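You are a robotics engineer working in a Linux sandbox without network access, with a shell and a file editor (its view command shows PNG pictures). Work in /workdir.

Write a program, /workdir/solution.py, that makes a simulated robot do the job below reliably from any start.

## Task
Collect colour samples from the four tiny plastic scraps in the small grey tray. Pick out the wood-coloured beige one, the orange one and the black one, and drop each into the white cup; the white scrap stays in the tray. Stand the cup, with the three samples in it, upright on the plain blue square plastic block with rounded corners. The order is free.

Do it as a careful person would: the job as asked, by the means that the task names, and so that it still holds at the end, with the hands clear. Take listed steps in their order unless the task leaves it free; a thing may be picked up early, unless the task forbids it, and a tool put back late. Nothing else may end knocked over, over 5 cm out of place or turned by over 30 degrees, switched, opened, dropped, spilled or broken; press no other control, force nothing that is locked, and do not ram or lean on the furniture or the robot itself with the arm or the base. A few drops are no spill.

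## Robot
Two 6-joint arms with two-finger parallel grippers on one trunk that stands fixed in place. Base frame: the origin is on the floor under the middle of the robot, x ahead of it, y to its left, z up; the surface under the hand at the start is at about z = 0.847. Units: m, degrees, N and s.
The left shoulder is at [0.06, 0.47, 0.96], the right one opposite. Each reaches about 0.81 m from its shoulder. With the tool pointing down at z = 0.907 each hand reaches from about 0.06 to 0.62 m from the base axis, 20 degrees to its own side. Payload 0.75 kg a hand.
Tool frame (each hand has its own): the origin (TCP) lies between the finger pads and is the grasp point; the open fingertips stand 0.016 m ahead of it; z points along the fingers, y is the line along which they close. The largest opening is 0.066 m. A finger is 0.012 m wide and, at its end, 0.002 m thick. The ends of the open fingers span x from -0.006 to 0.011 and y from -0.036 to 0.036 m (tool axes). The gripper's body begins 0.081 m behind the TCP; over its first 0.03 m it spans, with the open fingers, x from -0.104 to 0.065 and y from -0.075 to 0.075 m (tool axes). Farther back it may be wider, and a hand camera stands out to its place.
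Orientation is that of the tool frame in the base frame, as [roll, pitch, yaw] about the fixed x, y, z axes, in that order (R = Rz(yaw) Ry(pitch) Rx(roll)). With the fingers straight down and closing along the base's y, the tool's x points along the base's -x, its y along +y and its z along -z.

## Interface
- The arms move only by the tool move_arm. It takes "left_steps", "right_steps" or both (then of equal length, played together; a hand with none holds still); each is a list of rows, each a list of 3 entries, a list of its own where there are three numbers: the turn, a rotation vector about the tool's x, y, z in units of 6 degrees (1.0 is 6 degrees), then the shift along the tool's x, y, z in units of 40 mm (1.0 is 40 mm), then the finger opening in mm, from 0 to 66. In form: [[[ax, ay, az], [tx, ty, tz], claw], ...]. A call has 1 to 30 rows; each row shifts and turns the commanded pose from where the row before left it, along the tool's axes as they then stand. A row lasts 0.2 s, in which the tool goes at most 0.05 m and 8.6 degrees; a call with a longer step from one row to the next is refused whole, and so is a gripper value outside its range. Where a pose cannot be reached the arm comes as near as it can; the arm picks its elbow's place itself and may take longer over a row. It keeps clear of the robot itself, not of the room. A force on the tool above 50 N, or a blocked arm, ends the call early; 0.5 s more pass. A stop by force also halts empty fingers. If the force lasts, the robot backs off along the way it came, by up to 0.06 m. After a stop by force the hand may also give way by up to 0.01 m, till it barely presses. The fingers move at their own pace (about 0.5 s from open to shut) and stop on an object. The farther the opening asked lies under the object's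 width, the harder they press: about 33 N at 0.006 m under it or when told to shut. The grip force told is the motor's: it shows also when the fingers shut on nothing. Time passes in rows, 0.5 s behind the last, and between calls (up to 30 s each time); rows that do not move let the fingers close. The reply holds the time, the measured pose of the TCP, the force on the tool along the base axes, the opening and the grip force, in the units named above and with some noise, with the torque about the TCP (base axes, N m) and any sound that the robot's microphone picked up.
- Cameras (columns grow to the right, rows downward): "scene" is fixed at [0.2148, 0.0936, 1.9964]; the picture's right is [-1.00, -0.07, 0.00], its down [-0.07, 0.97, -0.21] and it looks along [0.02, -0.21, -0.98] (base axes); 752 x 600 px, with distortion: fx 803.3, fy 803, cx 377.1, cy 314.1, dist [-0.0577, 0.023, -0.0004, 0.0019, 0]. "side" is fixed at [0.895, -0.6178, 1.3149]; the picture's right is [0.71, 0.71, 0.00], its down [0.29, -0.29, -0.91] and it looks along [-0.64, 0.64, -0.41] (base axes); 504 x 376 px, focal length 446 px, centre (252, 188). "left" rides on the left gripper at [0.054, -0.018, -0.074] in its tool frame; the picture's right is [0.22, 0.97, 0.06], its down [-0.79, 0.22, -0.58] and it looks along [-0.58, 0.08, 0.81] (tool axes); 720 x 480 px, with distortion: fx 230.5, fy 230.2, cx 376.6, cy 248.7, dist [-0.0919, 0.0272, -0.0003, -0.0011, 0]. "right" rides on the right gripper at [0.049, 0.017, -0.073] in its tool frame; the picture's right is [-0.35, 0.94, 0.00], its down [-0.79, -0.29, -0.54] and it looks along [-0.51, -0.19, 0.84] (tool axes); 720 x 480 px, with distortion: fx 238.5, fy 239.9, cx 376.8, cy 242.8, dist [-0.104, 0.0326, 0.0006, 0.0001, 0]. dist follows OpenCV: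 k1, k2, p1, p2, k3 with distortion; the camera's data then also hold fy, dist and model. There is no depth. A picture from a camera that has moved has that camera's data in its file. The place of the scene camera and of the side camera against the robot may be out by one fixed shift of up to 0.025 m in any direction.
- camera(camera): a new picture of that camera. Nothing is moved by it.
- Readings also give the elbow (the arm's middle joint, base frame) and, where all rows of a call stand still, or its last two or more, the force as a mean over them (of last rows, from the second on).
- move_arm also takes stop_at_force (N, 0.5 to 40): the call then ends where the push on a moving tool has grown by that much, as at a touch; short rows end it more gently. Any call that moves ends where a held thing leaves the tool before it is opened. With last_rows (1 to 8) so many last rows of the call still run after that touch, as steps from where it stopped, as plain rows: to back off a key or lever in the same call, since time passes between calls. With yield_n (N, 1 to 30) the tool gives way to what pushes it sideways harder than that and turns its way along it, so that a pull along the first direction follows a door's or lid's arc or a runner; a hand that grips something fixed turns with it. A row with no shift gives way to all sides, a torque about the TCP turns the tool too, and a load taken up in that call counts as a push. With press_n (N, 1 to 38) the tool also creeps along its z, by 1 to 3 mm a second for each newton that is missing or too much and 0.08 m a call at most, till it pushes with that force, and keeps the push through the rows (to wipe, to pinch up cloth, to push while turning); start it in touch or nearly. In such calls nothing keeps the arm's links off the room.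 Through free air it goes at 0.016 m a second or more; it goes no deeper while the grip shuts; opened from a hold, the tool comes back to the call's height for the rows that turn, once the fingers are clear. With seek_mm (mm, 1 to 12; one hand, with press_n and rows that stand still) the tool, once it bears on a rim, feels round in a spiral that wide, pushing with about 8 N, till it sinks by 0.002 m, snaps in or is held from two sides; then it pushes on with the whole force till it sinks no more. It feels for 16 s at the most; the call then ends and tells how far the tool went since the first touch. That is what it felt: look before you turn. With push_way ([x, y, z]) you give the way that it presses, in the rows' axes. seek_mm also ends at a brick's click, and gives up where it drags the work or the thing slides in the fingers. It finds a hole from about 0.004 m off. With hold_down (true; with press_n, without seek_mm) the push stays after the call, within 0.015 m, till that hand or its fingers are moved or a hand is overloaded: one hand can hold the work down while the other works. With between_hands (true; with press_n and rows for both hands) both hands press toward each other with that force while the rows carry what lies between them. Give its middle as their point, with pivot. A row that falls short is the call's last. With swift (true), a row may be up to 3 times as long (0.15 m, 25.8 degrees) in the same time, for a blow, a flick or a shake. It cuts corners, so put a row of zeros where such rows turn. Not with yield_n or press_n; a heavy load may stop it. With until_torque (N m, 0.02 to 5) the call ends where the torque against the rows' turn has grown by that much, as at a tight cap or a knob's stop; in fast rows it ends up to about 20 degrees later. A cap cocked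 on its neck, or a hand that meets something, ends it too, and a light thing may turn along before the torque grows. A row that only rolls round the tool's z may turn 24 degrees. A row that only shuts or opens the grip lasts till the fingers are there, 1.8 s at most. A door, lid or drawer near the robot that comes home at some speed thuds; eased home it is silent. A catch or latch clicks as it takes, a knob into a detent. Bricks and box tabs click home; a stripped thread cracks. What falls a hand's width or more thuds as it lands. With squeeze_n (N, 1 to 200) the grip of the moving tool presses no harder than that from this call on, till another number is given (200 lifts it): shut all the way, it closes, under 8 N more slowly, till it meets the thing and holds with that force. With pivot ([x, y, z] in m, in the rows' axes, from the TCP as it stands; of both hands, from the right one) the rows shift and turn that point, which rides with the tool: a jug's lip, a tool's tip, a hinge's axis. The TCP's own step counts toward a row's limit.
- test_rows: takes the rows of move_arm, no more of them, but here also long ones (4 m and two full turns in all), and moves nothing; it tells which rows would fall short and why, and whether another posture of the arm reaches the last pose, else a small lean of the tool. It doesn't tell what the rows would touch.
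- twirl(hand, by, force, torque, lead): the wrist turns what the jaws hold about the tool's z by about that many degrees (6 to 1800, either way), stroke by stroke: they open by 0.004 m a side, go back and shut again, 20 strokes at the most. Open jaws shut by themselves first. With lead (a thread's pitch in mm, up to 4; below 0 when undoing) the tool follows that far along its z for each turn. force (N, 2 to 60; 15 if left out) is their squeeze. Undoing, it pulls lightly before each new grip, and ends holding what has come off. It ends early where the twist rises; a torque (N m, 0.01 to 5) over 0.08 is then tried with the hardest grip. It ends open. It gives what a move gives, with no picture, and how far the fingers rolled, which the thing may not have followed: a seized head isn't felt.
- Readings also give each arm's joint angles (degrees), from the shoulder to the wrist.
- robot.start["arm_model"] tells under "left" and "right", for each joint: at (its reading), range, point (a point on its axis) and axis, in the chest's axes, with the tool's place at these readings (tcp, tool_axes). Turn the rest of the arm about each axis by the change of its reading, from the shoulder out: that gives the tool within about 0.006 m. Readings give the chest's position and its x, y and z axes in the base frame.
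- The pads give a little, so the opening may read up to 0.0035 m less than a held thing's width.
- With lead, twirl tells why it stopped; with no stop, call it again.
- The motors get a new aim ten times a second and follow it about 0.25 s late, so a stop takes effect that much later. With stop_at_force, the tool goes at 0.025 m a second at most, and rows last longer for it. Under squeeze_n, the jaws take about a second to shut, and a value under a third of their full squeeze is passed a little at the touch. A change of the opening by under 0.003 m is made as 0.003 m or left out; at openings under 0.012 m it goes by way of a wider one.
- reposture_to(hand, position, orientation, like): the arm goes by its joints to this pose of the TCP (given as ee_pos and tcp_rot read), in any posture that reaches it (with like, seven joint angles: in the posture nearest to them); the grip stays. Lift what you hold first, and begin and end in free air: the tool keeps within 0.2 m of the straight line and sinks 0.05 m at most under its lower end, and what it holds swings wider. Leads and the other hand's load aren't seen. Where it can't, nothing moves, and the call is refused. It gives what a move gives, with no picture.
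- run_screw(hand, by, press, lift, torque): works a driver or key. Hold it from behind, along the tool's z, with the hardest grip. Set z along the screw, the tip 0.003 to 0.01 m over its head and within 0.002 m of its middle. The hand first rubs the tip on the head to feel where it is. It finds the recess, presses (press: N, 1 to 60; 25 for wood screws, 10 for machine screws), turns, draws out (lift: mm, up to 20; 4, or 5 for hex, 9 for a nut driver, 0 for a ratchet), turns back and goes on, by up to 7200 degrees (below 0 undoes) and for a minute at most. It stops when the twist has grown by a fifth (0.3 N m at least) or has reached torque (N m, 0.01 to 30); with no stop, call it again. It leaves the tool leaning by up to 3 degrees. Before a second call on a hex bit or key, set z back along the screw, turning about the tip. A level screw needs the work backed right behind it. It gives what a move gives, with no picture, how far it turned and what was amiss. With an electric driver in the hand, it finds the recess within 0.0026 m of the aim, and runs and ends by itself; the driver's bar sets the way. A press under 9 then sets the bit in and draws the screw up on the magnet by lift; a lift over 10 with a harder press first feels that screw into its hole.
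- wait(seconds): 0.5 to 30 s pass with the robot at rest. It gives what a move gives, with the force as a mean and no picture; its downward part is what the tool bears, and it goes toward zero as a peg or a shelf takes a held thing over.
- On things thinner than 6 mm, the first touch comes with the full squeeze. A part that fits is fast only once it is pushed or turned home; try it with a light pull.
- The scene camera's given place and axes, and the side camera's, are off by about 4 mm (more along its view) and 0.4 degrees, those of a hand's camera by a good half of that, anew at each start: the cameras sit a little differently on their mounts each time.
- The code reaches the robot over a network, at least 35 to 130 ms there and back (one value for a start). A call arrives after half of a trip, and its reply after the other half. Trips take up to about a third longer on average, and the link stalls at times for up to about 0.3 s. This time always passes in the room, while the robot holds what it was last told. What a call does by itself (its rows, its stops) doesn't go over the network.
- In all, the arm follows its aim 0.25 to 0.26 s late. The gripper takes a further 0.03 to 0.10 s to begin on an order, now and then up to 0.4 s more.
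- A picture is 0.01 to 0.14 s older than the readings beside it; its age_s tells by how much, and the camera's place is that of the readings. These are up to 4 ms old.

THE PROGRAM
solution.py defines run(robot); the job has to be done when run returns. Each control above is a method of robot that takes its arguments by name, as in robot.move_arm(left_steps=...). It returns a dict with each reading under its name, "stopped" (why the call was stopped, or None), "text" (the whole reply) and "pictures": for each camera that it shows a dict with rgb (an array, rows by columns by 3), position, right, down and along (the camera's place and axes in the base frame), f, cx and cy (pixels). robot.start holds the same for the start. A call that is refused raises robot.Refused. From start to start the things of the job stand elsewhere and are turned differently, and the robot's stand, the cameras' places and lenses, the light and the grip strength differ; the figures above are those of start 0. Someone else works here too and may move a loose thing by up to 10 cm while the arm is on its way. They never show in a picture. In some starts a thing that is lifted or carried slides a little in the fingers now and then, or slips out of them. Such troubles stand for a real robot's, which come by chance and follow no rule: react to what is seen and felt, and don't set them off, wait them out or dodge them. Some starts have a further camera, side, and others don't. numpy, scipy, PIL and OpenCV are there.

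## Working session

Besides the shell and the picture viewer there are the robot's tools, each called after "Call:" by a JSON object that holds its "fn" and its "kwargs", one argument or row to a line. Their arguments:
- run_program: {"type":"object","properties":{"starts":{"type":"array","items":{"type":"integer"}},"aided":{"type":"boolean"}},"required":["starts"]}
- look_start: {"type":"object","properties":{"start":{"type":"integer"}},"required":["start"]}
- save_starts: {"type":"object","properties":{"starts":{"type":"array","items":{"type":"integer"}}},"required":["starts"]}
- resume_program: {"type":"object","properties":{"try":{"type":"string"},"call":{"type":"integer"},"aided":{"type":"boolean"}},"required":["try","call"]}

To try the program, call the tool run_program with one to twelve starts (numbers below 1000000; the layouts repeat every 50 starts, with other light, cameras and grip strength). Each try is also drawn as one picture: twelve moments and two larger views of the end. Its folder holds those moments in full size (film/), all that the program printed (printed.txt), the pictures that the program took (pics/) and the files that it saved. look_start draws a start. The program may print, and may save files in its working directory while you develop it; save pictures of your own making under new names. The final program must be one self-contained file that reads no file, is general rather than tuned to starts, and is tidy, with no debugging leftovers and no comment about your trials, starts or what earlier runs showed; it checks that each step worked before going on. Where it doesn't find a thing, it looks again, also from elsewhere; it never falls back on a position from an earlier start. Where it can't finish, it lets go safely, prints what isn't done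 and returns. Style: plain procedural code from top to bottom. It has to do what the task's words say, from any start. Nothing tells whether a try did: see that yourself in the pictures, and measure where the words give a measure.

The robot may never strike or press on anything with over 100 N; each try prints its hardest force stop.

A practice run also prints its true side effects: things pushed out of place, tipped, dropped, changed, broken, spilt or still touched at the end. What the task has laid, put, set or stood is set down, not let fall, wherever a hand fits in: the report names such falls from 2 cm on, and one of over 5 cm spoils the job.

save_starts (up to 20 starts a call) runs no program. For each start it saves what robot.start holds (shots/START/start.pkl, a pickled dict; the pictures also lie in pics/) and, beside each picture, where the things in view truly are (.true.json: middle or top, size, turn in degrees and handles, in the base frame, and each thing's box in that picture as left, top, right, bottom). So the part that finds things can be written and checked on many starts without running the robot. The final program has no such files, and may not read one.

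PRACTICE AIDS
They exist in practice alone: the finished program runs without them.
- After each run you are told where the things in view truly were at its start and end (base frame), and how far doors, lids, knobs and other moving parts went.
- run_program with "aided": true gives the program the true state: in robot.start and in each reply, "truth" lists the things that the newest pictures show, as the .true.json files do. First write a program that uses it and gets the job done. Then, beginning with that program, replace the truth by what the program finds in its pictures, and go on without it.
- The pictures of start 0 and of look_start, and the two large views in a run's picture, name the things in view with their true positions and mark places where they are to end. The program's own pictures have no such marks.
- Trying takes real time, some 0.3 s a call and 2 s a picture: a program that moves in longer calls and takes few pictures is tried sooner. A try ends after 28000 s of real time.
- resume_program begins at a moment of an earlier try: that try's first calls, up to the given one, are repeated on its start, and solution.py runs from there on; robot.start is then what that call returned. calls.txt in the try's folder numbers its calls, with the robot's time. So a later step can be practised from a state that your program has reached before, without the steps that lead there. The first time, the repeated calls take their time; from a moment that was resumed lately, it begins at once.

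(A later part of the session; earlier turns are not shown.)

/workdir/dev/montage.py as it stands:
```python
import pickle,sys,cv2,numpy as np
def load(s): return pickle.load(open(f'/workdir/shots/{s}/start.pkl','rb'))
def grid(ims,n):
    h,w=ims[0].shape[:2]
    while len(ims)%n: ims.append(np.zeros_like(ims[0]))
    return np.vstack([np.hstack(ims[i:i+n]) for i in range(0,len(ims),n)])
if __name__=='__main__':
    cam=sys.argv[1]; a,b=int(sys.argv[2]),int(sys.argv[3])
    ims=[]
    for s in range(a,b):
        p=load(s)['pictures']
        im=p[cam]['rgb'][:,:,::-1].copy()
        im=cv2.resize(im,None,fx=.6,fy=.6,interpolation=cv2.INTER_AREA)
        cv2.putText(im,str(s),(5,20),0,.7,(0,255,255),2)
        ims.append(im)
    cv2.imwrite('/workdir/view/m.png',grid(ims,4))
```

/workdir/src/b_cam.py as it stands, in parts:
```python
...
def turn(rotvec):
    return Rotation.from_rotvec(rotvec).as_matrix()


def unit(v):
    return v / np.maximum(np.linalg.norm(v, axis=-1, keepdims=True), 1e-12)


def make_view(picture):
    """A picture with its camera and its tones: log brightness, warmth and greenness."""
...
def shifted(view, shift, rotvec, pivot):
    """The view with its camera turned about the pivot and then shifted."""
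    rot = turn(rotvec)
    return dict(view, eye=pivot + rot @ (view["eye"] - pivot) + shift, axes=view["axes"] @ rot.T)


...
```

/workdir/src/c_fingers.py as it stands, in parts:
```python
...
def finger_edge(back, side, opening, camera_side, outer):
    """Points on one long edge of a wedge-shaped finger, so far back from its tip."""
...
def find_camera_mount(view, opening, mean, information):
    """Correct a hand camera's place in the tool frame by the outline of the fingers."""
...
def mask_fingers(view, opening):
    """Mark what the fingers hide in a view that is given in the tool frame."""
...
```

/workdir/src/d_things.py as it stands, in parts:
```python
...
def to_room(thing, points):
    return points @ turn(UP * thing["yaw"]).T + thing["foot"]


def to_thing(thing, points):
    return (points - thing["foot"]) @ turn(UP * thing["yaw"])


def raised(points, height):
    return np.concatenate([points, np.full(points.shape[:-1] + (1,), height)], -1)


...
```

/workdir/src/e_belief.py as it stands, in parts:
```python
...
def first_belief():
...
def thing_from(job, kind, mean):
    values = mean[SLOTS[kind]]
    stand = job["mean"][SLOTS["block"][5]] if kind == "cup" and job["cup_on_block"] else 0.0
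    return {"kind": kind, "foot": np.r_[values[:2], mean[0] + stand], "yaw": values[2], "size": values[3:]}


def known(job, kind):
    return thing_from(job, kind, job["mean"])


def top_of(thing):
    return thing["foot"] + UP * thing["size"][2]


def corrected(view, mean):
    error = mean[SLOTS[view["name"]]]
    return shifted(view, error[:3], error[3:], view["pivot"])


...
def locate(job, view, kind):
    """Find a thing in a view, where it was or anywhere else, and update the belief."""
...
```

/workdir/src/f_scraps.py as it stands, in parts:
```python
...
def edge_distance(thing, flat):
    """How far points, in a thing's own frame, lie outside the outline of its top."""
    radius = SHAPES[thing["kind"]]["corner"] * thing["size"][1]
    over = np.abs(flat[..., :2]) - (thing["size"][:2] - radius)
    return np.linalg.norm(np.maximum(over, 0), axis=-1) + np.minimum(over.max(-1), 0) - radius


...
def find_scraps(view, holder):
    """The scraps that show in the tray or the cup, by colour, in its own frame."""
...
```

```bash
cd /workdir && cat > src/g_motion.py <<'EOF'


# ---------------------------------------------------------------- moving the arms

# A pose is the place of the fingertips, the hand's yaw, and its lean along x and y (radians).
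HANDS = ("left", "right")
WRIST = np.array([0.0, 0.0, -0.2])      # in the tool frame
ARM_LENGTH = 0.606
REACH = 0.589
WRIST_BEND = np.radians(120)


def axes_of(pose):
    lean = pose[..., [5, 4, 4]] * [1, -1, 0]
    return turn(lean) @ turn(pose[..., 3:4] * UP) * [-1, 1, -1]


def pose_of(tcp, axes, near_yaw):
    lean = unit(axes[:2, 2]) * np.arccos(np.clip(-axes[2, 2], -1, 1))
    level = turn([-lean[1], lean[0], 0]) @ axes
    yaw = np.arctan2(-level[1, 0], -level[0, 0])
    return np.r_[tcp + axes @ TIP, yaw + 2 * np.pi * np.round((near_yaw - yaw) / (2 * np.pi)), lean]


def on_hand(pose, points):
    """Points of the tool frame in the room."""
    return pose[..., None, :3] + (points - TIP) @ np.swapaxes(axes_of(pose), -1, -2)


def moved_by(pose, shift):
    return pose + np.concatenate([shift, np.zeros_like(shift)], -1)


def drawn_back(pose, rise):
    """The pose drawn back along the fingers until it is so much higher."""
    way = axes_of(pose)[..., 2]
    return moved_by(pose, way * rise / way[..., 2:])


def overreach(arm, pose):
    """By about how far poses lie beyond the arm's reach; below zero within it."""
    axes = axes_of(pose)
    wrist = pose[..., :3] + axes @ (WRIST - TIP) - arm["shoulder"]
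    length = np.linalg.norm(wrist, axis=-1, keepdims=True)
    slope = np.arcsin(wrist[..., 2:] / length) - np.arccos(np.minimum(length / ARM_LENGTH, 1))
    forearm = np.concatenate([unit(wrist[..., :2]) * np.cos(slope), np.sin(slope)], -1)
    bend = np.arccos(np.clip((forearm * axes[..., 2]).sum(-1), -1, 1))
    return np.maximum(length[..., 0] - REACH, 0.2 * (bend - WRIST_BEND))


def outward(arm, point):
    return unit(point[:2] - arm["shoulder"][:2])


def heading(arm, point):
    return np.arctan2(*outward(arm, point)[::-1])


def within_reach(arm, pose):
    """The pose, leaning away from the shoulder as far as the arm needs."""
    leaning = pose + np.radians(np.arange(70))[:, None] * np.r_[0, 0, 0, 0, outward(arm, pose)]
    return leaning[np.maximum(overreach(arm, leaning), 0).argmin()]


def take_readings(job, reply):
    for hand in HANDS:
        job[hand].update(tcp=np.array(reply[hand + "_ee_pos"], float), width=reply[hand + "_gripper_width"],
                         axes=Rotation.from_euler("xyz", reply[hand + "_tcp_rot"], degrees=True).as_matrix())


def read_pose(arm):
    return pose_of(arm["tcp"], arm["axes"], arm["aim"][3])


def true_pose(job, arm):
    error = job["mean"][SLOTS[arm["name"]]]
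    return pose_of(arm["tcp"] + error[:3], turn(error[3:]) @ arm["axes"], arm["aim"][3])


def row_between(start, end, opening):
    axes = axes_of(start)
    rotvec = Rotation.from_matrix(axes.T @ axes_of(end)).as_rotvec()
    shift = (end[:3] - axes_of(end) @ TIP - start[:3]) @ axes + TIP
    return [(np.degrees(rotvec) / 6).tolist(), (shift / 0.04).tolist(), float(1000 * opening)]


def drive(job, arm, aims, step=0.03, **options):
    """Lead the arm's commanded pose through some poses; false if the move was cut short."""
    path = [arm["aim"]]
    for aim in aims:
        change = aim - path[-1]
        swing = abs(change[3]) + np.linalg.norm(change[4:])
        count = int(max(np.linalg.norm(change[:3]) / step, swing / np.radians(7.5))) + 1
        path.extend(np.linspace(path[-1], aim, count + 1)[1:])
    for first in range(0, len(path) - 1, 30):
        part = path[first:first + 31]
        rows = [row_between(start, end, arm["opening"]) for start, end in zip(part, part[1:])]
        reply = job["robot"].move_arm(**{arm["name"] + "_steps": rows}, **options)
        take_readings(job, reply)
        if reply["stopped"]:
            like = min(part, key=lambda pose: np.abs(axes_of(pose) - arm["axes"]).sum())
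            arm["aim"] = pose_of(arm["tcp"], arm["axes"], like[3])
            dev_moved(job, arm, reply)  #DEV
            return False
        arm["aim"] = part[-1]
        dev_moved(job, arm, reply)  #DEV
    return True


def grip(job, arm, opening, **options):
    arm["opening"] = opening
    drive(job, arm, [arm["aim"]], **options)


def go_through(job, arm, poses, **options):
    """Move through poses in the room, allowing for the error of the arm's readings."""
    error = read_pose(arm) - true_pose(job, arm)
    return drive(job, arm, [within_reach(arm, pose + error) for pose in poses], **options)


def ease_to(job, arm, pose, **options):
    """A short, slow move that also makes up for how far the arm trails its command."""
    lag = np.clip(arm["aim"] - read_pose(arm), -0.025, 0.025)
    aim = pose + read_pose(arm) - true_pose(job, arm) + lag
    done = drive(job, arm, [aim], step=0.008, **options)
    dev_say("   ease miss", (true_pose(job, arm) - pose) * [1e3, 1e3, 1e3, 57, 57, 57])  #DEV
    return done


def at_height(pose, height):
    return np.r_[pose[:2], max(pose[2], height), pose[3:]]


def travel(job, arm, pose):
    """Go up, across above everything on the bench, and down to a pose."""
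    other = job[HANDS[arm["name"] == "left"]]
    if not other["parked"]:
        park(job, other)
    arm["parked"] = False
    height = top_of(known(job, "cup"))[2] + 0.05
    return go_through(job, arm, [at_height(true_pose(job, arm), height), at_height(pose, height), pose])


def park(job, arm):
    """Fold an arm in front of the trunk, clear of the bench and of the scene camera's view."""
    side = np.sign(arm["shoulder"][1])
    place = arm["shoulder"] + [0.02, -0.25 * side, 0.11]
    raised_pose = at_height(true_pose(job, arm), top_of(known(job, "cup"))[2] + 0.06)
    for _ in range(3):
        arm["parked"] = go_through(job, arm, [raised_pose, np.r_[place, heading(arm, place), 0, 0]], step=0.04)
        if arm["parked"]:
            break
        raised_pose = true_pose(job, arm)
EOF
cat > src/h_look.py <<'EOF'


# ---------------------------------------------------------------- looking

def start_job(robot):
    mean, cov = first_belief()
    job = {"robot": robot, "mean": mean, "cov": cov, "seen": set(), "cup_on_block": False,
           "scraps": {}, "random": np.random.default_rng(0)}
    job.update({hand: {"name": hand, "parked": False} for hand in HANDS})
    take_readings(job, robot.start)
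    for hand in HANDS:
        arm, view = job[hand], make_view(robot.start["pictures"][hand])
        arm["shoulder"] = np.add(robot.start["chest position"], robot.start["arm_model"][hand]["point"][1])
        arm["aim"], arm["opening"] = pose_of(arm["tcp"], arm["axes"], 0), 0.02
        arm["camera"] = {"eye": (view["eye"] - arm["tcp"]) @ arm["axes"], "axes": view["axes"] @ arm["axes"]}
        arm["mount"] = find_camera_mount(dict(view, **arm["camera"]), arm["width"], np.zeros(6),
                                         np.diag(np.repeat([0.002, 0.004], 3) ** -2))[0]
    return job


def look(job, camera):
    view = dict(make_view(job["robot"].camera(camera=camera)["pictures"][camera]), name=camera)
    if camera == "scene":
        return dict(view, pivot=view["eye"])
    arm, slot = job[camera], SLOTS[camera]
    arm["axes"] = view["axes"].T @ arm["camera"]["axes"]
    arm["tcp"] = view["eye"] - arm["axes"] @ arm["camera"]["eye"]
    job["cov"][slot, slot] += np.repeat([0.0012, 0.012], 3) ** 2
    view = shifted(dict(view, **arm["camera"]), arm["mount"][:3], arm["mount"][3:], arm["camera"]["eye"])
    mask_fingers(view, arm["width"])
    return dict(view, eye=arm["tcp"] + arm["axes"] @ view["eye"], axes=view["axes"] @ arm["axes"].T,
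                pivot=arm["tcp"])


def look_into_tray(job, arm):
    view = look(job, arm["name"])
    placed = locate(job, view, "tray")
    found = find_scraps(corrected(view, job["mean"]), known(job, "tray"))
    dev_scraps(job, view, found)  #DEV
    return placed, {colour: scrap for colour, scrap in found.items() if scrap["area"] > 40}
EOF
cat > src/i_plan.py <<'EOF'


# ---------------------------------------------------------------- choosing poses

BODY = np.array([[x, y, -0.081] for x in np.linspace(-0.104, 0.065, 7) for y in np.linspace(-0.075, 0.075, 7)
                 if abs(x) < 0.05 or abs(y) < 0.06])


def finger_points(opening):
    back = np.r_[0, 0.008, np.arange(0.016, 0.07, 0.005)]
    return np.vstack([finger_edge(back, side, opening, a, b) for side in (-1, 1) for a in (0, 1) for b in (0, 1)])


def clearance(thing, points, inside=False):
    """The least gap between each set of points and a thing, which they are outside or inside of."""
    points = to_thing(thing, points)
    above = points[..., 2] - thing["size"][2]
    beside = edge_distance(thing, points)
    if inside:
        narrowing = (1 - SHAPES[thing["kind"]]["taper"]) * thing["size"][0] / thing["size"][2]
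        beside = narrowing * np.minimum(above, 0) - WALL - beside
    return np.maximum(beside, above).min(-1)


def shortfall(gap, wanted):
    return np.maximum(wanted - gap, 0) * 1000


def awkwardness(job, arm, poses):
    """A cost for poses at the end of a joint's range, or with the gripper's body near anything."""
    body = on_hand(poses, BODY)
    gap = np.minimum(clearance(known(job, "cup"), body), body[..., 2].min(-1) - job["mean"][0] - 0.045)
    twist = np.abs(poses[:, 3] - heading(arm, poses[0]))
    error = read_pose(arm) - true_pose(job, arm)
    return (shortfall(gap, 0.015) + 3 * shortfall(-overreach(arm, poses + error), 0)
            + 0.3 * twist + shortfall(-twist, -2.6))


def best_choice(job, cost, low, high):
    """The values between two bounds that cost least, by a random search that closes in."""
    low, high = np.array(low, float), np.array(high, float)
    trials = job["random"].uniform(low, high, (1500, len(low)))
    for spread, keep in ((0.12, 40), (0.07, 25), (0.04, 10), (0.02, 5), (0.01, 3)):
        best = trials[np.argsort(cost(trials))[:keep]]
        near = best[np.arange(400) % keep] + job["random"].normal(0, spread, (400, len(low))) * (high - low)
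        trials = np.vstack([best, np.clip(near, low, high)])
    costs = cost(trials)
    return trials[costs.argmin()], costs.min()


def leaning_poses(place, values):
    """Poses from yaw, pitch, roll and a shift from a place along and across the hand."""
    yaw, pitch, roll, along, across = values.T[:5, :, None]
    ahead, aside = np.hstack([np.cos(yaw), np.sin(yaw)]), np.hstack([-np.sin(yaw), np.cos(yaw)])
    return np.hstack([raised(place[:2] + along * ahead + across * aside, place[2]), yaw,
                      pitch * ahead + roll * aside])


def plan_pick(job, arm, colour):
    """The pose and opening with which an arm best gets its fingers round a scrap, and their cost."""
    tray, scrap = known(job, "tray"), job["scraps"][colour]
    place = to_room(tray, scrap["at"]) - UP * SCRAP_HEIGHT / 2
    others = [to_room(tray, other["at"]) for other in job["scraps"].values() if other is not scrap]
    shut = finger_points(0.001)

    def poses_of(values):
        rise = 0.002 + np.abs(values[:, 2]) * values[:, 5] / 2 + np.abs(values[:, 1]) * 0.004
        return moved_by(leaning_poses(place, values), rise[:, None] * UP)

    def cost(values):
        yaw, pitch, roll, along, across, opening = values.T
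        poses = poses_of(values)
        fingers = on_hand(poses, shut + np.sign(shut) * [0, 0.5, 0] * opening[:, None, None])
        room = np.minimum(clearance(tray, fingers, inside=True), clearance(known(job, "cup"), fingers) - 0.004)
        total = shortfall(room, 0.006) ** 2 * 0.5
        for other in others:
            gap = np.maximum(np.linalg.norm(fingers[..., :2] - other[:2], axis=-1) - SCRAP_RADIUS,
                             fingers[..., 2] - other[2] - SCRAP_HEIGHT / 2).min(-1)
            total += shortfall(gap, 0.004) ** 2 * 0.25
        play = opening / 2 * np.cos(roll) - SCRAP_RADIUS - np.abs(across - 0.003 * roll) - 0.003 * np.abs(roll)
        total += shortfall(play, 0.0065) ** 2 * 0.5
        closing = np.stack([-np.sin(yaw - tray["yaw"]), np.cos(yaw - tray["yaw"])], -1)
        total += 1500 * np.sqrt(np.abs((closing @ scrap["spread"] * closing).sum(1)))
        total += 12 * pitch ** 2 + 50 * roll ** 2 + (along / 0.0016) ** 2
        eye = on_hand(drawn_back(poses, 0.02), arm["camera"]["eye"][None])
        sight = place + (eye - place) * (tray["size"][2] - FLOOR) / (eye[..., 2:] - place[2])
        total += 0.25 * shortfall(-edge_distance(tray, to_thing(tray, sight[:, 0])), 0.012)
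        return total + np.maximum(awkwardness(job, arm, poses), awkwardness(job, arm, drawn_back(poses, 0.04)))

    ahead = heading(arm, place)
    values, total = best_choice(job, cost, [ahead - 2.6, -0.7, -0.4, -0.005, -0.004, 0.02],
                                [ahead + 2.6, 0.7, 0.4, 0.005, 0.004, 0.031])
    dev_say("  plan", arm["name"], colour, values * [57, 57, 57, 1e3, 1e3, 1e3], round(total, 1))  #DEV
    return poses_of(values[None])[0], values[5], total


def plan_drop(job, arm, opening):
    """The pose that takes the fingertips deepest into the cup, and its cost."""
    cup, fingers = known(job, "cup"), finger_points(opening)

    def poses_of(values):
        return moved_by(leaning_poses(top_of(cup), values), values[:, 5:] * UP)

    def cost(values):
        poses = poses_of(values)
        room = clearance(cup, on_hand(poses, fingers), inside=True)
        aside = np.linalg.norm(values[:, 3:5], axis=1)
        return (3 * shortfall(room, 0.006) + shortfall(-aside, -0.010) + 500 * (values[:, 5] + 0.04)
                + np.maximum(awkwardness(job, arm, poses), awkwardness(job, arm, drawn_back(poses, 0.03))))

    ahead = heading(arm, cup["foot"])
    values, total = best_choice(job, cost, [ahead - 1.2, -0.2, -0.5, -0.012, -0.012, -0.04],
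                                [ahead + 1.2, 1.0, 0.5, 0.012, 0.012, 0.01])
    dev_say("  drop", arm["name"], values * [57, 57, 57, 1e3, 1e3, 1e3], round(total, 1))  #DEV
    return poses_of(values[None])[0], total


def pinch_poses(cup, top, values):
    """Poses with the fingers astride the wall of a cup, from yaw, pitch and the side it hangs on."""
    yaw, pitch, side = values[:, 0], values[:, 1], np.where(values[:, 2] < 0, -1, 1)
    slope = (1 - SHAPES["cup"]["taper"]) * cup["size"][0] / cup["size"][2]
    radius = cup["size"][0] - WALL / 2 - slope * PINCH_DEPTH
    return leaning_poses(top - UP * PINCH_DEPTH,
                         np.stack([yaw, pitch, -side * slope, 0.006 * np.sin(pitch), side * radius], -1))


PINCH_DEPTH = 0.022
CARRY_RISE = 0.06


def plan_carry(job, arm, target):
    """Yaw, pitch and side for taking the cup, the yaw for standing it on a target, and their cost."""
    cup = known(job, "cup")

    def cost(values):
        take = pinch_poses(cup, top_of(cup), values)
        leave = pinch_poses(cup, target + UP * cup["size"][2], values[:, [3, 1, 2]])
        high = [np.hstack([poses[:, :2], take[:, 2:3] + CARRY_RISE, poses[:, 3:]])
                for poses in (take, (take + leave) / 2, leave)]
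        return (np.max([awkwardness(job, arm, poses) for poses in [take] + high], 0)
                + 15 * values[:, 1] ** 2 + np.abs(values[:, 3] - values[:, 0] - turning))

    ahead = heading(arm, cup["foot"])
    turning = heading(arm, target) - ahead
    values, total = best_choice(job, cost, [ahead - 2, -0.1, -1, ahead + turning - 2],
                                [ahead + 2, 0.9, 1, ahead + turning + 2])
    dev_say("  carry", arm["name"], values * [57, 57, 1, 57], round(total, 1))  #DEV
    return values, total
EOF
cat > src/k_run.py <<'EOF'


# ---------------------------------------------------------------- the job

def nearest_arm(job, point):
    return min((job[hand] for hand in HANDS), key=lambda arm: np.linalg.norm(point - arm["shoulder"]))


def view_pose(arm, point, short, height):
    return np.r_[point[:2] - short * outward(arm, point), point[2] + height, heading(arm, point), 0, 0]


def run(robot):
    job = start_job(robot)
    for hand in HANDS:
        park(job, job[hand])
    view = look(job, "scene")
    for kind in ("block", "cup", "tray"):
        locate(job, view, kind)
    tray = known(job, "tray")
    arm = nearest_arm(job, tray["foot"])
    travel(job, arm, view_pose(arm, tray["foot"], 0.07, 0.13))
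    look_into_tray(job, arm)
    for colour in ("orange", "beige", "black"):
        travel(job, arm, view_pose(arm, known(job, "tray")["foot"], -0.035, 0.11))
        job["scraps"] = look_into_tray(job, arm)[1]
        plans = {hand: plan_pick(job, job[hand], colour) for hand in HANDS}
        arm = job[min(HANDS, key=lambda hand: plans[hand][2] + plan_drop(job, job[hand], 0.024)[1])]
        pose, arm["opening"], _ = plans[arm["name"]]
        place = to_room(known(job, "tray"), job["scraps"][colour]["at"])
        travel(job, arm, drawn_back(pose, 0.065))
        for rise in (0.04, 0.02, 0):
            found = look_into_tray(job, arm)[1]
            if colour in found and np.linalg.norm(found[colour]["at"] - job["scraps"][colour]["at"]) < 0.008:
                job["scraps"][colour] = found[colour]
            goal = moved_by(pose, to_room(known(job, "tray"), job["scraps"][colour]["at"]) - place)
            ease_to(job, arm, drawn_back(goal, rise))
        look_into_tray(job, arm)
        grip(job, arm, 0, squeeze_n=12)
        look(job, arm["name"])
        go_through(job, arm, [drawn_back(goal, 0.07)], step=0.015)
        look(job, arm["name"])
        opening = arm["width"] + 0.009
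        pose = plan_drop(job, arm, opening)[0]
        place = top_of(known(job, "cup"))
        travel(job, arm, at_height(pose, place[2] + 0.04))
        locate(job, look(job, arm["name"]), "cup")
        pose = plan_drop(job, arm, opening)[0]
        place = top_of(known(job, "cup"))
        go_through(job, arm, [at_height(pose, place[2] + 0.015)])
        locate(job, look(job, arm["name"]), "cup")
        ease_to(job, arm, moved_by(pose, top_of(known(job, "cup")) - place))
        grip(job, arm, opening)
        look(job, arm["name"])
        go_through(job, arm, [at_height(pose, place[2] + 0.06)])
        look(job, arm["name"])
    plans = {hand: plan_carry(job, job[hand], top_of(known(job, "block"))) for hand in HANDS}
    arm = job[min(HANDS, key=lambda hand: plans[hand][1])]
    values = plans[arm["name"]][0][None]
    arm["opening"] = 0.024
    travel(job, arm, view_pose(arm, known(job, "block")["foot"], 0.03, 0.13))
    locate(job, look(job, arm["name"]), "block")
    cup = known(job, "cup")
    travel(job, arm, moved_by(pinch_poses(cup, top_of(cup), values)[0], UP * 0.06))
    for rise in (0.034, 0):
        locate(job, look(job, arm["name"]), "cup")
        cup = known(job, "cup")
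        take = pinch_poses(cup, top_of(cup), values)[0]
        ease_to(job, arm, moved_by(take, UP * rise))
    grip(job, arm, 0, squeeze_n=15)
    locate(job, look(job, arm["name"]), "cup")
    miss = true_pose(job, arm)[2] - take[2]
    go_through(job, arm, [moved_by(take, UP * CARRY_RISE)], step=0.012)
    look(job, arm["name"])
    leave = pinch_poses(cup, top_of(known(job, "block")) + UP * (cup["size"][2] + miss), values[:, [3, 1, 2]])[0]
    go_through(job, arm, [at_height(leave, take[2] + CARRY_RISE)], step=0.02)
    look(job, arm["name"])
    look(job, "scene")
    ease_to(job, arm, moved_by(leave, UP * 0.008))
    ease_to(job, arm, moved_by(leave, UP * -0.002))
    ease_to(job, arm, moved_by(leave, UP * -0.002))
    look(job, arm["name"])
    grip(job, arm, 0.02)
    job["cup_on_block"] = True
    go_through(job, arm, [moved_by(leave, UP * 0.07)], step=0.012)
    look(job, arm["name"])
    park(job, arm)
    look(job, "scene")
EOF
cat > dev/hooks.py <<'EOF'


# ---- development hooks
import pickle, time, inspect, traceback, io
np.set_printoptions(precision=1, suppress=True, linewidth=220)
DEV = {"log": [], "out": io.StringIO(), "n": 0, "views": []}
def dev_say(*a): print(*a, file=DEV["out"])
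def dev_moved(job, arm, reply):
    who = [f.function for f in inspect.stack(0)[2:5]]
    h = arm["name"]
    dev_say("%3d t%.0f %s %s" % (DEV["n"], reply["t"], h[0], "<".join(who)), np.round(true_pose(job, arm) * [1e3, 1e3, 1e3, 57.3, 57.3, 57.3] - [0, 0, 1e3 * job["mean"][0], 0, 0, 0]).astype(int).tolist(),
            "lag", (read_pose(arm) - arm["aim"])[:3] * 1e3, "F", np.round(reply[h + "_contact_force"]).astype(int).tolist(), "w%.1f g%.0f" % (arm["width"] * 1e3, reply[h + "_gripper_force"]), reply["stopped"] or "",
            *[l for l in reply["text"].split("\n") if not l.startswith(("t:", "left", "right", "chest"))])
def dev_located(job, view, kind, fits, best):
    t = thing_from(job, kind, best["mean"])
    dev_say("%3d   %s sees %s %d/%d score %.2f" % (DEV["n"], view["name"], kind, [f is best for f in fits].index(True), len(fits), best["score"]), "m%.2f v%.2f c%.0f" % tuple(best["dbg"][:3]), t["foot"] * 1e3, "%.0f" % np.degrees(t["yaw"]), t["size"] * 1e3, "err", best["mean"][SLOTS[view["name"]]] * [1e3, 1e3, 1e3, 57, 57, 57])
def dev_scraps(job, view, found, kind="tray"):
    dev_say("%3d   scraps" % DEV["n"], " ".join("%s a%.0f (%.1f %.1f)" % (c[:3], f["area"], *(f["at"][:2] * 1e3)) for c, f in found.items()))
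    v = corrected(view, job["mean"])
    DEV["views"].append(dict(n=DEV["n"], view={k: v[k] for k in v if k not in ("tone", "free")}, free=np.packbits(v["free"] > 0.5), thing=known(job, kind)))
class DevRobot:
    def __init__(s, r): s.r = r; s.start = r.start; s.Refused = r.Refused; s.keep("start", {}, r.start)
    def keep(s, name, kw, r):
        DEV["log"].append((name, kw, dict(r, pictures={c: dict(p, rgb=None) for c, p in r.get("pictures", {}).items()})))
    def __getattr__(s, name):
        def call(**kw):
            r = getattr(s.r, name)(**kw); DEV["n"] += 1; s.keep(name, kw, r); return r
        return call
plain_run = run
def run(robot):
    try: plain_run(DevRobot(robot))
    except Exception: print(traceback.format_exc()[-600:]); dev_say(traceback.format_exc())
    finally:
        pickle.dump((DEV["log"], DEV["views"]), open("calls.pkl", "wb")); open("dev.txt", "w").write(DEV["out"].getvalue())
EOF
cat > dev/build.py <<'EOF'
import glob,sys,re
src=''.join(open(f).read() for f in sorted(glob.glob('/workdir/src/*.py')))
if 'final' in sys.argv: src=''.join(l for l in src.splitlines(True) if not l.rstrip().endswith('#DEV'))
else:
    for f in sys.argv[1:]: src+=open(f).read()
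    src+=open('/workdir/dev/hooks.py').read()
compile(src,'s','exec'); open('/workdir/solution.py','w').write(src); print(len(src.splitlines()),'lines')
EOF
python3 dev/build.py; python3 dev/montage.py scene 0 12
```

```text
933 lines
```

View /workdir/view/m.png

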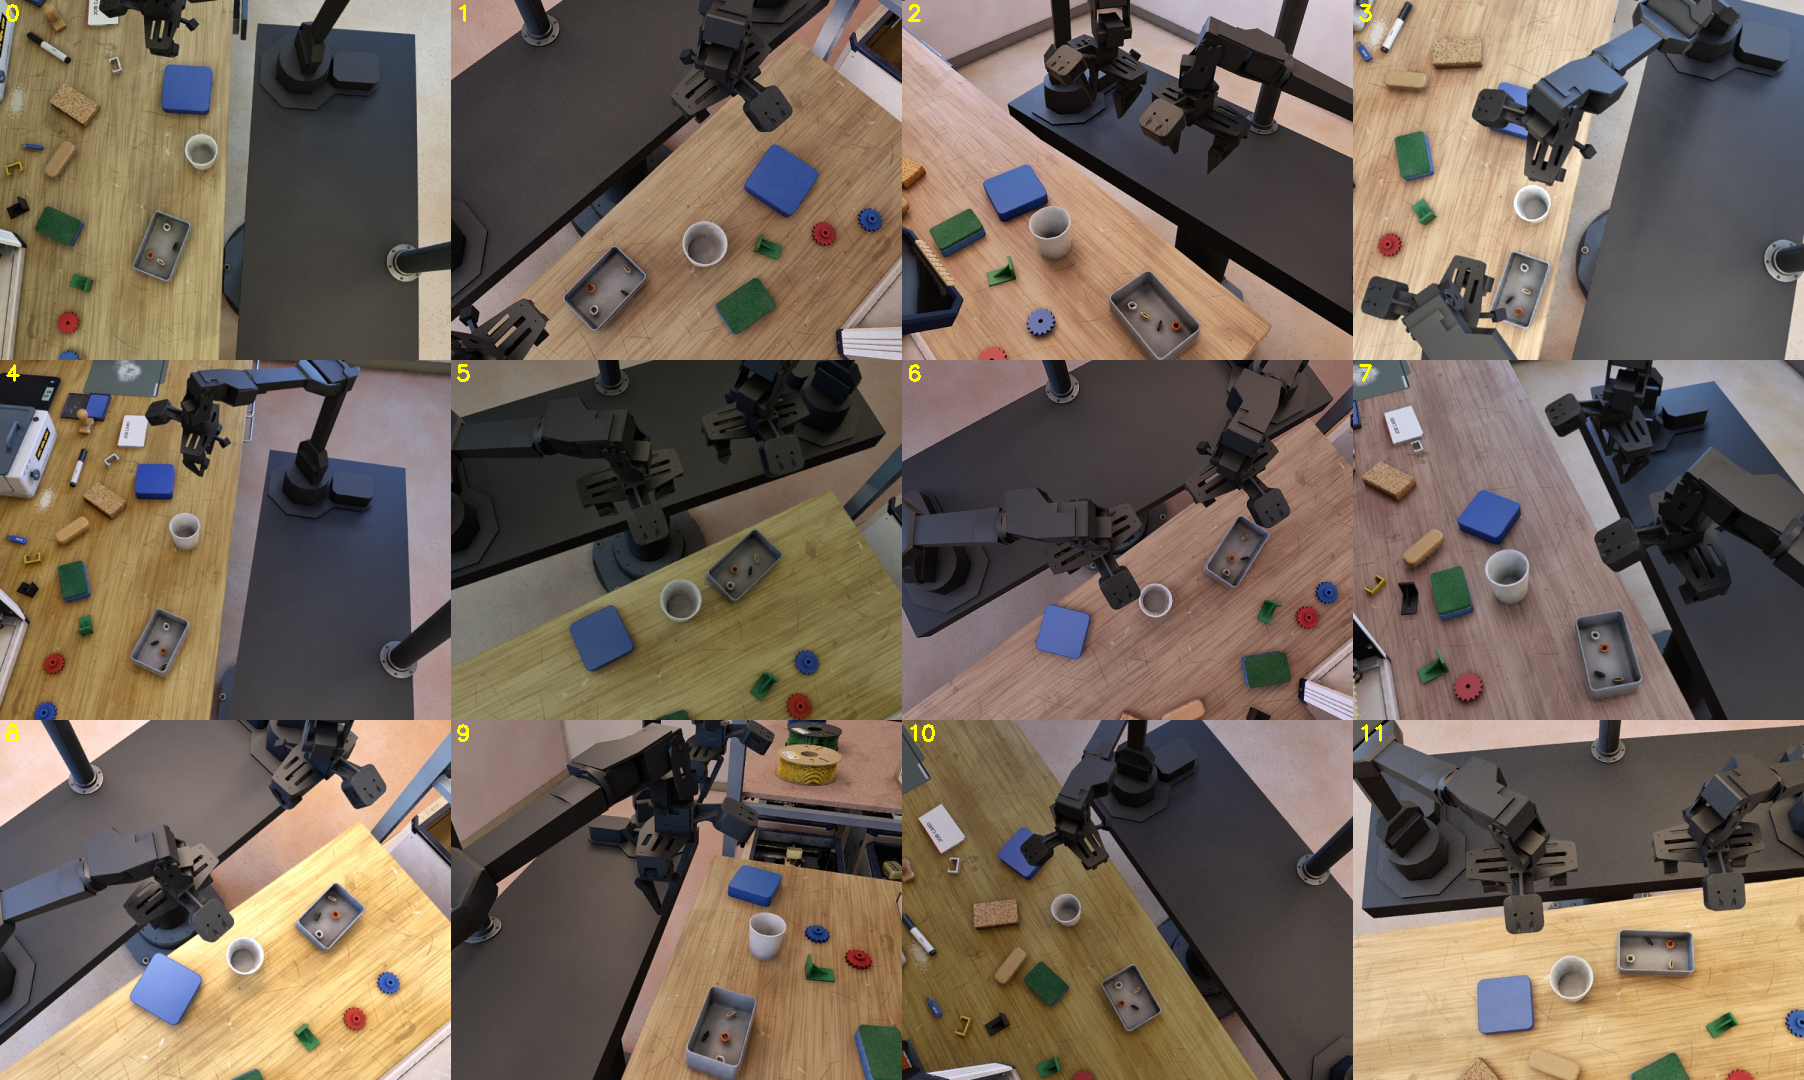

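Call:
{"fn": "run_program", "kwargs": {
  "starts": [5],
  "aided": true
}}

```text
start 5: the program ran to its end; ended at 116 s after 98 calls; force stops 0; side effects: none; picture: runs/007_start5/film.png
truly, at the start (base frame, m): purge scrap middle [0.37, 0.149, 0.855], turned -53.0 degrees; desiccant cup middle [0.409, -0.044, 0.885], turned 153.0 degrees; purge scrap middle [0.376, 0.094, 0.855], turned -66.0 degrees; purge scrap middle [0.39, 0.125, 0.855], turned -74.0 degrees; weighing riser top [0.416, -0.216, 0.874], turned 93.0 degrees; scrap tray middle [0.379, 0.112, 0.867], turned -68.0 degrees; purge scrap middle [0.406, 0.071, 0.855], turned -68.0 degrees; weighing riser middle [0.416, -0.216, 0.86], turned 97.0 degrees; printed bracket middle [0.615, 0.053, 0.866], turned -58.0 degrees; printed gear middle [0.604, 0.156, 0.853], turned -80.0 degrees
truly, at the end (base frame, m): purge scrap middle [0.42, -0.208, 0.886], turned -148.0 degrees; desiccant cup middle [0.418, -0.214, 0.914], turned 143.0 degrees; purge scrap middle [0.415, -0.197, 0.886], turned 34.0 degrees; purge scrap middle [0.428, -0.22, 0.885], turned -35.0 degrees; weighing riser top [0.416, -0.216, 0.874], turned 93.0 degrees; scrap tray middle [0.375, 0.115, 0.867], turned -68.0 degrees; weighing riser middle [0.416, -0.216, 0.86], turned 97.0 degrees; purge scrap middle [0.402, 0.075, 0.855], turned -68.0 degrees
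```

```bash
cd /workdir && cat runs/007_start5/dev.txt | cut -c1-190
```

```text
  1 t3 l go_through<park<run [81, 220, 219, -85, 0, 1] lag [ 0.6  0.1 -1.4] F [1, -11, 7] w19.7 g0 
  2 t7 r go_through<park<run [82, -220, 220, 85, 0, 0] lag [ 1.9  0.  -0.4] F [2, 11, 7] w20.0 g0 
  3   scene sees block 0/2 score 1.00 m1.00 v1.00 c2 [ 404.6 -219.2  848.7] 6 [51.6 51.6 28. ] err [-0.   0.   3.1 -0.   0.  -0. ]
  3   scene sees cup 0/2 score 0.90 m0.90 v1.00 c1 [399.8 -45.3 849.8] -0 [40.4 40.4 78.8] err [-0.   0.   0.5  0.   0.   0. ]
  3   scene sees tray 0/2 score 0.92 m0.92 v1.00 c2 [371.5 112.  849.9] -68 [73.9 42.4 44.6] err [ 0.   0.   0.2 -0.   0.   0. ]
  4 t11 l go_through<travel<run [325, 166, 130, -49, 0, 0] lag [-0.7  1.5 -0.2] F [-10, 10, -3] w19.7 g0 
  5   left sees tray 0/1 score 0.87 m0.97 v0.65 c6 [374.9 115.3 847.2] -68 [74.  42.4 44.5] err [-0.7 -0.6  0.8  1.  -3.  -5.5]
  5   scraps ora a0 (-0.5 -0.4) bei a130 (-37.5 5.6) whi a57 (50.9 14.0) bla a124 (-8.4 15.0)
  6 t12 l go_through<travel<run [396, 89, 116, -49, 0, 0] lag [-2.2 -0.7  6.5] F [0, 0, 5] w19.7 g0 
  7   left sees tray 0/1 score 0.88 m1.00 v0.59 c2 [376.2 115.4 847.6] -68 [74.3 42.5 44.1] err [-1.8 -0.5 -0.1  0.8 -3.2 -5. ]
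  7   scraps ora a147 (15.9 -9.7) bei a113 (-37.6 5.7) whi a87 (47.9 9.4) bla a135 (-7.8 14.8)
  plan left orange [ 5.6  1.4  0.  -0.  -0.  29.9] 6.9
  plan right orange [23.6 18.4  7.4  0.4  0.5 30.5] 15.7
  drop left [-61.1  17.4  -4.3   7.   -3.9 -26.5] 6.8
  drop right [ 36.9   3.4  -4.9  -0.4  -4.3 -31. ] 4.6
  8 t16 l go_through<travel<run [371, 96, 70, 5, 1, 1] lag [-0.4 -1.3 -1.5] F [9, -8, 4] w29.7 g0 
  9   left sees tray 0/1 score 0.85 m0.94 v0.72 c1 [376.9 116.  847.9] -68 [74.2 42.5 44.1] err [-2.2 -1.   0.1  1.1 -3.9 -5.5]
  9   scraps ora a171 (15.8 -9.3) bei a151 (-38.3 4.6) whi a0 (-0.2 -0.5) bla a149 (-7.3 13.4)
 10 t17 l ease_to<run<run [372, 95, 53, 6, 2, 0] lag [-1.2 -3.5  4.4] F [3, -4, 5] w29.7 g0 
   ease miss [-0.8 -2.2  6.8 -0.1  0.6 -0.6]
 11   left sees tray 0/1 score 0.79 m0.88 v0.68 c1 [377. 116. 848.] -68 [74.2 42.5 44.1] err [-2.6 -1.  -0.5  1.  -3.9 -5.6]
 11   scraps ora a172 (15.7 -9.0) bei a166 (-38.3 3.9) whi a2 (-48.2 30.9) bla a33 (-12.9 8.3)
 12 t19 l ease_to<run<run [374, 98, 29, 6, 1, 0] lag [-0.5 -3.9  7. ] F [1, -2, 6] w29.7 g0 
   ease miss [ 0.2 -0.3  2.8 -0.   0.  -0.3]
 13   left sees tray 0/3 score 0.52 m0.62 v0.64 c0 [377. 116. 848.] -68 [74.2 42.5 44.1] err [-2.6 -1.  -0.3  1.  -4.  -5.8]
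 13   scraps ora a179 (15.6 -9.1) bei a128 (-39.0 2.7) whi a0 (-60.2 30.5) bla a0 (-0.2 -0.5)
 14 t21 l ease_to<run<run [373, 99, 7, 6, 2, 0] lag [-2.  -3.2  7.7] F [1, -2, 6] w29.7 g0 
   ease miss [-1.5  0.7  0.9  0.1  0.1 -0.3]
 15   left sees tray 0/3 score 0.45 m0.59 v0.54 c0 [377.1 116.  847.9] -67 [74.3 42.5 44. ] err [-2.6 -1.4  0.1  0.9 -4.  -6.1]
 15   scraps ora a98 (14.8 -11.7) bei a143 (-39.4 1.7) whi a0 (-0.2 -0.5) bla a10 (2.6 10.5)
 16 t23 l grip<run<run [372, 101, 3, 6, 1, 1] lag [-2.6 -1.1  4. ] F [-12, 14, 0] w14.6 g10 
 18 t25 l go_through<run<run [370, 101, 58, 6, 0, 2] lag [ -2.5   3.  -18.3] F [1, 0, -10] w14.6 g10 
  drop left [-56.7  17.8  -4.    9.2  -3.8 -26.4] 6.8
 20 t28 l go_through<travel<run [409, -50, 123, -57, 7, -23] lag [1.2 2.2 3.6] F [-17, 24, -7] w14.6 g10 
 21   left sees cup 0/1 score 0.78 m0.81 v0.88 c4 [406.4 -41.6 848.3] 0 [40.4 40.4 78.7] err [-5.8 -3.9  0.1  0.8 -5.1 -6.7]
  drop left [-65.6  18.    0.3   9.6  -1.8 -24.2] 8.0
 22 t30 l go_through<run<run [409, -50, 100, -65, 10, -20] lag [0.1 0.8 6.1] F [-5, 8, 0] w14.6 g10 
 23   left sees cup 0/1 score 0.87 m0.92 v0.83 c1 [406.5 -41.4 848.4] 0 [40.4 40.4 78.7] err [-6.1 -4.5  0.3  1.4 -5.3 -6.7]
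 24 t32 l ease_to<run<run [408, -51, 54, -66, 8, -16] lag [-1.   0.5  5.3] F [-3, 4, 4] w14.6 g10 
   ease miss [-0.9 -0.1 -0.7 -0.2  0.7  0.6]
 25 t33 l grip<run<run [408, -51, 52, -66, 8, -16] lag [-1.1  0.3  3.4] F [-15, 20, -3] w23.7 g0 
 27 t34 l go_through<run<run [408, -50, 111, -66, 10, -20] lag [ -0.6   0.9 -28.1] F [0, -2, -8] w23.7 g0 
 29 t36 l go_through<travel<run [398, 88, 93, -47, 1, 2] lag [ -2.4  -2.  -16.7] F [20, -22, 3] w23.7 g0 
 30   left sees tray 0/1 score 0.86 m1.00 v0.54 c2 [376.2 115.2 848.6] -68 [74.  42.4 44. ] err [-4.6 -3.4 -0.   1.8 -5.5 -5.3]
 30   scraps ora a0 (-35.0 11.1) bei a104 (-37.0 6.6) whi a78 (48.3 11.3) bla a134 (-7.1 15.8)
  plan left beige [-2.7 -0.7  9.2 -0.2  0.4 30.8] 4.9
  plan right beige [40.8 29.7 11.9  0.5  1.3 31. ] 21.6
  drop left [-70.4  17.7   3.7   9.3   3.3 -26.4] 6.9
  drop right [ 52.4  -0.1   0.1  -4.3   0.1 -29.8] 5.1
 31 t40 l go_through<travel<run [369, 138, 75, -3, 0, 9] lag [-0.  -3.7  1.7] F [5, -7, 4] w30.7 g0 
 32   left sees tray 0/1 score 0.87 m0.97 v0.68 c2 [376.  114.9 848.7] -68 [74.  42.4 43.9] err [-3.6 -2.1  0.3  1.2 -4.9 -5.6]
 32   scraps ora a0 (-38.9 4.6) bei a131 (-37.2 5.6) whi a51 (48.2 7.1) bla a64 (-11.0 11.3)
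 33 t41 l ease_to<run<run [367, 146, 50, -3, 0, 9] lag [-0.6 -2.8  1.3] F [6, -7, 3] w30.7 g0 
   ease miss [-0.5  0.5  1.  -0.1  0.  -0.3]
 34   left sees tray 0/1 score 0.78 m0.91 v0.57 c1 [375.8 114.8 848.8] -68 [73.9 42.4 43.9] err [-3.1 -1.7 -0.   1.1 -4.5 -5.7]
 34   scraps ora a0 (-36.5 8.4) bei a142 (-36.9 5.6) whi a0 (-0.4 -0.4) bla a19 (-66.5 -34.4)
 35 t42 l ease_to<run<run [367, 149, 33, -3, 0, 9] lag [-0.5 -2.6  5.8] F [1, -2, 6] w30.7 g0 
   ease miss [-0.1  0.4  4.9  0.2  0.4 -0.6]
 36   left sees tray 0/3 score 0.69 m0.83 v0.52 c0 [375.8 114.8 848.8] -68 [73.9 42.4 43.9] err [-3.1 -1.8 -0.1  1.1 -4.3 -5.8]
 36   scraps ora a2 (-35.5 10.8) bei a152 (-37.1 5.6) whi a0 (-0.4 -0.4) bla a15 (-66.4 -34.6)
 37 t44 l ease_to<run<run [368, 151, 10, -3, 0, 9] lag [ 0.7 -3.2  6.5] F [1, -2, 6] w30.7 g0 
   ease miss [ 1.1 -0.5  1.1  0.1  0.   0.1]
 38   left sees tray 0/3 score 0.48 m0.66 v0.43 c1 [375.7 114.9 848.7] -67 [74.  42.4 43.9] err [-2.7 -2.3  0.2  1.1 -3.8 -6. ]
 38   scraps ora a3 (-38.2 6.5) bei a193 (-37.5 5.9) whi a0 (-0.4 -0.4) bla a5 (-65.7 -35.0)
 39 t47 l grip<run<run [368, 152, 8, -3, 0, 10] lag [ 1.2 -2.5  4.9] F [1, -3, 7] w16.1 g10 
 41 t49 l go_through<run<run [366, 143, 62, -3, -2, 11] lag [ -1.1   2.5 -16. ] F [1, -1, -8] w14.6 g10 
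  drop left [-60.9  18.1  -0.2   6.1  -0.7 -24. ] 8.0
 43 t53 l go_through<travel<run [407, -44, 122, -62, 8, -21] lag [-1.4  2.6  3.5] F [-14, 18, -4] w14.6 g10 
 44   left sees cup 0/1 score 0.87 m0.90 v0.93 c1 [407.3 -40.3 848.9] 0 [40.3 40.3 78.4] err [-4.6 -3.1  0.2  1.3 -5.  -6.3]
  drop left [-54.2  16.6  -0.2   4.9   0.6 -25. ] 7.5
 45 t54 l go_through<run<run [410, -43, 98, -54, 12, -17] lag [-0.5  0.9  4.6] F [-10, 15, -1] w14.6 g10 
 46   left sees cup 0/1 score 0.86 m0.90 v0.89 c1 [407.4 -40.2 848.9] 0 [40.3 40.3 78.4] err [-4.9 -3.5  0.7  1.3 -5.3 -6.2]
 47 t56 l ease_to<run<run [411, -45, 52, -54, 10, -13] lag [ 0.2 -0.5  3. ] F [-19, 25, -6] w14.6 g9 
   ease miss [ 0.8 -1.5 -1.5 -0.   0.8  0.4]
 48 t57 l grip<run<run [411, -45, 52, -55, 10, -13] lag [-0.1 -0.1  3.3] F [-19, 25, -6] w23.7 g0 
 50 t58 l go_through<run<run [411, -46, 115, -55, 12, -19] lag [  0.5  -2.5 -23.2] F [15, -23, 3] w23.7 g0 
 52 t60 l go_through<travel<run [399, 86, 95, -48, 1, 3] lag [ -0.7  -2.2 -15.1] F [19, -21, 3] w23.7 g0 
 53   left sees tray 0/1 score 0.86 m1.00 v0.54 c1 [375.3 114.2 848.8] -68 [73.9 42.4 44. ] err [-4.7 -3.1 -0.2  1.4 -5.2 -5.1]
 53   scraps ora a0 (-0.4 -0.4) bei a0 (-0.4 -0.4) whi a62 (47.8 10.6) bla a140 (-7.7 15.8)
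  plan left black [-184.9  -12.8   -2.7    0.2   -0.5   30.9] 5.5
  plan right black [49.5 27.6  4.8  0.2  0.3 28.8] 11.3
  drop left [-42.   16.5  -8.8   6.8  -7.4 -24.3] 7.9
  drop right [ 31.2   7.4  -3.2   3.5  -2.5 -29.8] 5.4
 54 t66 l go_through<travel<run [371, 124, 81, -186, 13, 0] lag [-0.8 -1.7  7.4] F [2, -2, 6] w30.7 g0 
 55   left sees tray 0/1 score 0.85 m0.94 v0.72 c3 [375.1 114.  848.9] -68 [73.8 42.4 43.9] err [-4.4 -2.2  1.6  0.6 -5.1 -5.7]
 55   scraps ora a0 (-0.3 -0.4) bei a0 (51.1 12.6) whi a78 (49.3 11.2) bla a113 (-8.7 16.6)
 56 t68 l ease_to<run<run [377, 127, 48, -186, 13, 1] lag [-1.6 -2.3  7.2] F [0, 0, 6] w30.7 g0 
   ease miss [-0.5 -0.7  0.5 -0.2  0.3 -0.4]
 57   left sees tray 0/1 score 0.83 m0.93 v0.69 c1 [375.1 114.1 848.8] -67 [73.9 42.4 43.9] err [-4.2 -2.5  1.9  0.6 -4.8 -6.1]
 57   scraps ora a0 (-0.4 -0.4) bei a2 (68.4 36.7) whi a79 (48.7 10.5) bla a113 (-9.1 16.6)
 58 t69 l ease_to<run<run [382, 129, 27, -186, 13, 1] lag [-2.  -2.1  6.4] F [2, -2, 6] w30.7 g0 
   ease miss [-0.1  0.3 -0.5 -0.2  0.1 -0.2]
 59   left sees tray 0/1 score 0.76 m0.88 v0.61 c0 [375.1 114.1 848.8] -67 [73.9 42.4 43.9] err [-4.3 -2.6  2.   0.6 -4.5 -6.2]
 59   scraps ora a0 (-0.4 -0.4) bei a0 (67.7 36.8) whi a99 (48.9 10.3) bla a127 (-9.6 16.7)
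 60 t70 l ease_to<run<run [387, 129, 7, -186, 13, 1] lag [-1.9 -3.3  5.9] F [2, -3, 5] w30.7 g0 
   ease miss [ 0.3 -1.1 -0.4  0.1 -0.1  0. ]
 61   left sees tray 0/3 score 0.60 m0.75 v0.52 c0 [375.2 114.1 848.7] -67 [73.9 42.4 43.9] err [-4.5 -2.6  2.5  0.8 -4.3 -6.4]
 61   scraps ora a0 (-0.4 -0.4) bei a0 (67.4 36.6) whi a123 (48.5 8.8) bla a162 (-10.5 17.0)
 62 t73 l grip<run<run [387, 130, 7, -186, 13, 2] lag [-1.1 -1.7  4.7] F [-1, 1, 5] w14.6 g10 
 64 t75 l go_through<run<run [368, 131, 64, -186, 12, 3] lag [ -2.8   2.8 -13.8] F [1, 0, -9] w14.6 g10 
  drop left [-45.9  19.5  -1.8   9.6  -2.5 -24.6] 7.7
 66 t81 l go_through<travel<run [409, -45, 122, -47, 12, -20] lag [-3.1  3.5  4. ] F [-12, 18, -3] w14.6 g10 
 67   left sees cup 0/1 score 0.85 m0.87 v0.92 c1 [407.6 -40.  848.7] 0 [40.3 40.3 78.5] err [-4.7 -2.7  1.6  1.2 -4.8 -6.8]
  drop left [-18.6  15.5  -8.8   6.3  -7.9 -24.7] 7.9
 68 t82 l go_through<run<run [411, -48, 96, -19, 14, -16] lag [-0.4  1.6  2.8] F [-18, 26, -6] w14.6 g9 
 69   left sees cup 0/1 score 0.77 m0.81 v0.87 c1 [407.7 -39.7 848.9] 0 [40.3 40.3 78.4] err [-5.1 -3.5  1.5  1.3 -5.2 -6.6]
 70 t84 l ease_to<run<run [409, -50, 58, -18, 13, -13] lag [-2.3  0.9  6.4] F [-6, 9, 2] w14.6 g10 
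   ease miss [-2.2 -0.5  3.9  0.2  0.7  0.2]
 71 t85 l grip<run<run [409, -50, 55, -18, 12, -13] lag [-2.4  0.7  3.3] F [-18, 25, -5] w23.5 g0 
 73 t87 l go_through<run<run [408, -51, 114, -19, 14, -19] lag [ -2.8  -1.6 -24.5] F [18, -27, 4] w23.5 g0 
  carry left [-35.8  51.3   1.  -42.6] 98.8
  carry right [58.6  1.5  0.7 43.4] 0.0
 75 t90 l go_through<park<travel [84, 219, 220, -84, 3, 2] lag [ 3.1 -1.1 -1.4] F [3, -12, 4] w23.5 g0 
 76 t94 r go_through<travel<run [385, -235, 133, 37, 0, 0] lag [-3.4 -3.7  2.7] F [-11, -8, -4] w23.9 g0 
 77   right sees block 0/1 score 0.93 m1.00 v0.78 c3 [ 414.  -217.3  846.9] 7 [51.3 51.3 27.6] err [-1.1  3.4  1.8  2.5 -0.4 -0.6]
 78 t96 r go_through<travel<run [374, -24, 120, 59, 6, -1] lag [-3.1 -0.4  3.9] F [-7, -12, -3] w23.9 g0 
 79   right sees cup 0/3 score 0.73 m0.75 v0.92 c6 [410.8 -45.6 848.9] 0 [40.1 40.1 78.2] err [-3.4  6.6  0.9  2.7 -1.3 -0.7]
 80 t98 r ease_to<run<run [381, -25, 94, 59, 6, -1] lag [-1.9  1.5  7.1] F [-3, -4, 2] w23.9 g0 
   ease miss [ 1.2  2.1  3.4 -0.3  0.4  0.4]
 81   right sees cup 0/1 score 0.76 m0.79 v0.90 c0 [410.7 -45.6 848.9] 0 [40.1 40.1 78.2] err [-3.2  6.6  1.2  2.7 -1.3 -0.7]
 82 t100 r ease_to<run<run [382, -26, 58, 59, 6, -2] lag [0.2 2.4 8.6] F [3, 5, 7] w23.9 g0 
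   ease miss [2.3 1.1 1.8 0.4 0.3 0.3]
 83 t102 r grip<run<run [382, -26, 58, 59, 6, -2] lag [0.2 2.4 8.2] F [1, -1, 4] w2.9 g33 
 84   right sees cup 0/3 score 0.73 m0.83 v0.66 c8 [411.1 -44.7 849. ] 0 [40.1 40.1 78.1] err [-4.7  4.3  1.   3.1 -1.2 -1.1]
 85 t104 r go_through<run<run [378, -27, 103, 59, 6, -1] lag [ -1.2  -0.2 -12.8] F [-6, -8, -9] w3.1 g17 
 87 t106 r go_through<run<run [388, -186, 106, 44, 4, -4] lag [-1.2  4.  -9.6] F [15, 14, 2] w3.1 g18 
 90 t107 r ease_to<run<run [390, -191, 93, 44, 5, -3] lag [-0.7  2.7 -8.8] F [14, 15, 2] w3.1 g18 
   ease miss [ 0.5 -1.   0.6 -0.  -0.2  0. ]
 91 t108 r ease_to<run<run [391, -192, 86, 44, 5, -3] lag [ 0.4  0.9 -5.6] F [13, 12, 3] w3.1 g17 
   ease miss [ 1.1 -1.8  3.2  0.   0.3  0.4]
 92 t109 r ease_to<run<run [391, -191, 86, 43, 6, -3] lag [ 2.  -0.6 -2.3] F [10, 9, 4] w3.1 g17 
   ease miss [ 1.6 -1.5  3.2 -0.4  0.5  0.5]
 94 t111 r grip<run<run [391, -191, 86, 43, 6, -3] lag [ 1.9 -0.5 -2.2] F [-5, -6, -4] w20.2 g0 
 95 t113 r go_through<run<run [388, -190, 145, 44, 4, -4] lag [ -1.2   0.  -10.1] F [-4, -2, -8] w20.2 g0 
 97 t115 r go_through<park<run [85, -217, 220, 85, 0, 0] lag [ 5.1  2.5 -1.2] F [2, 12, 3] w20.2 g0 
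```

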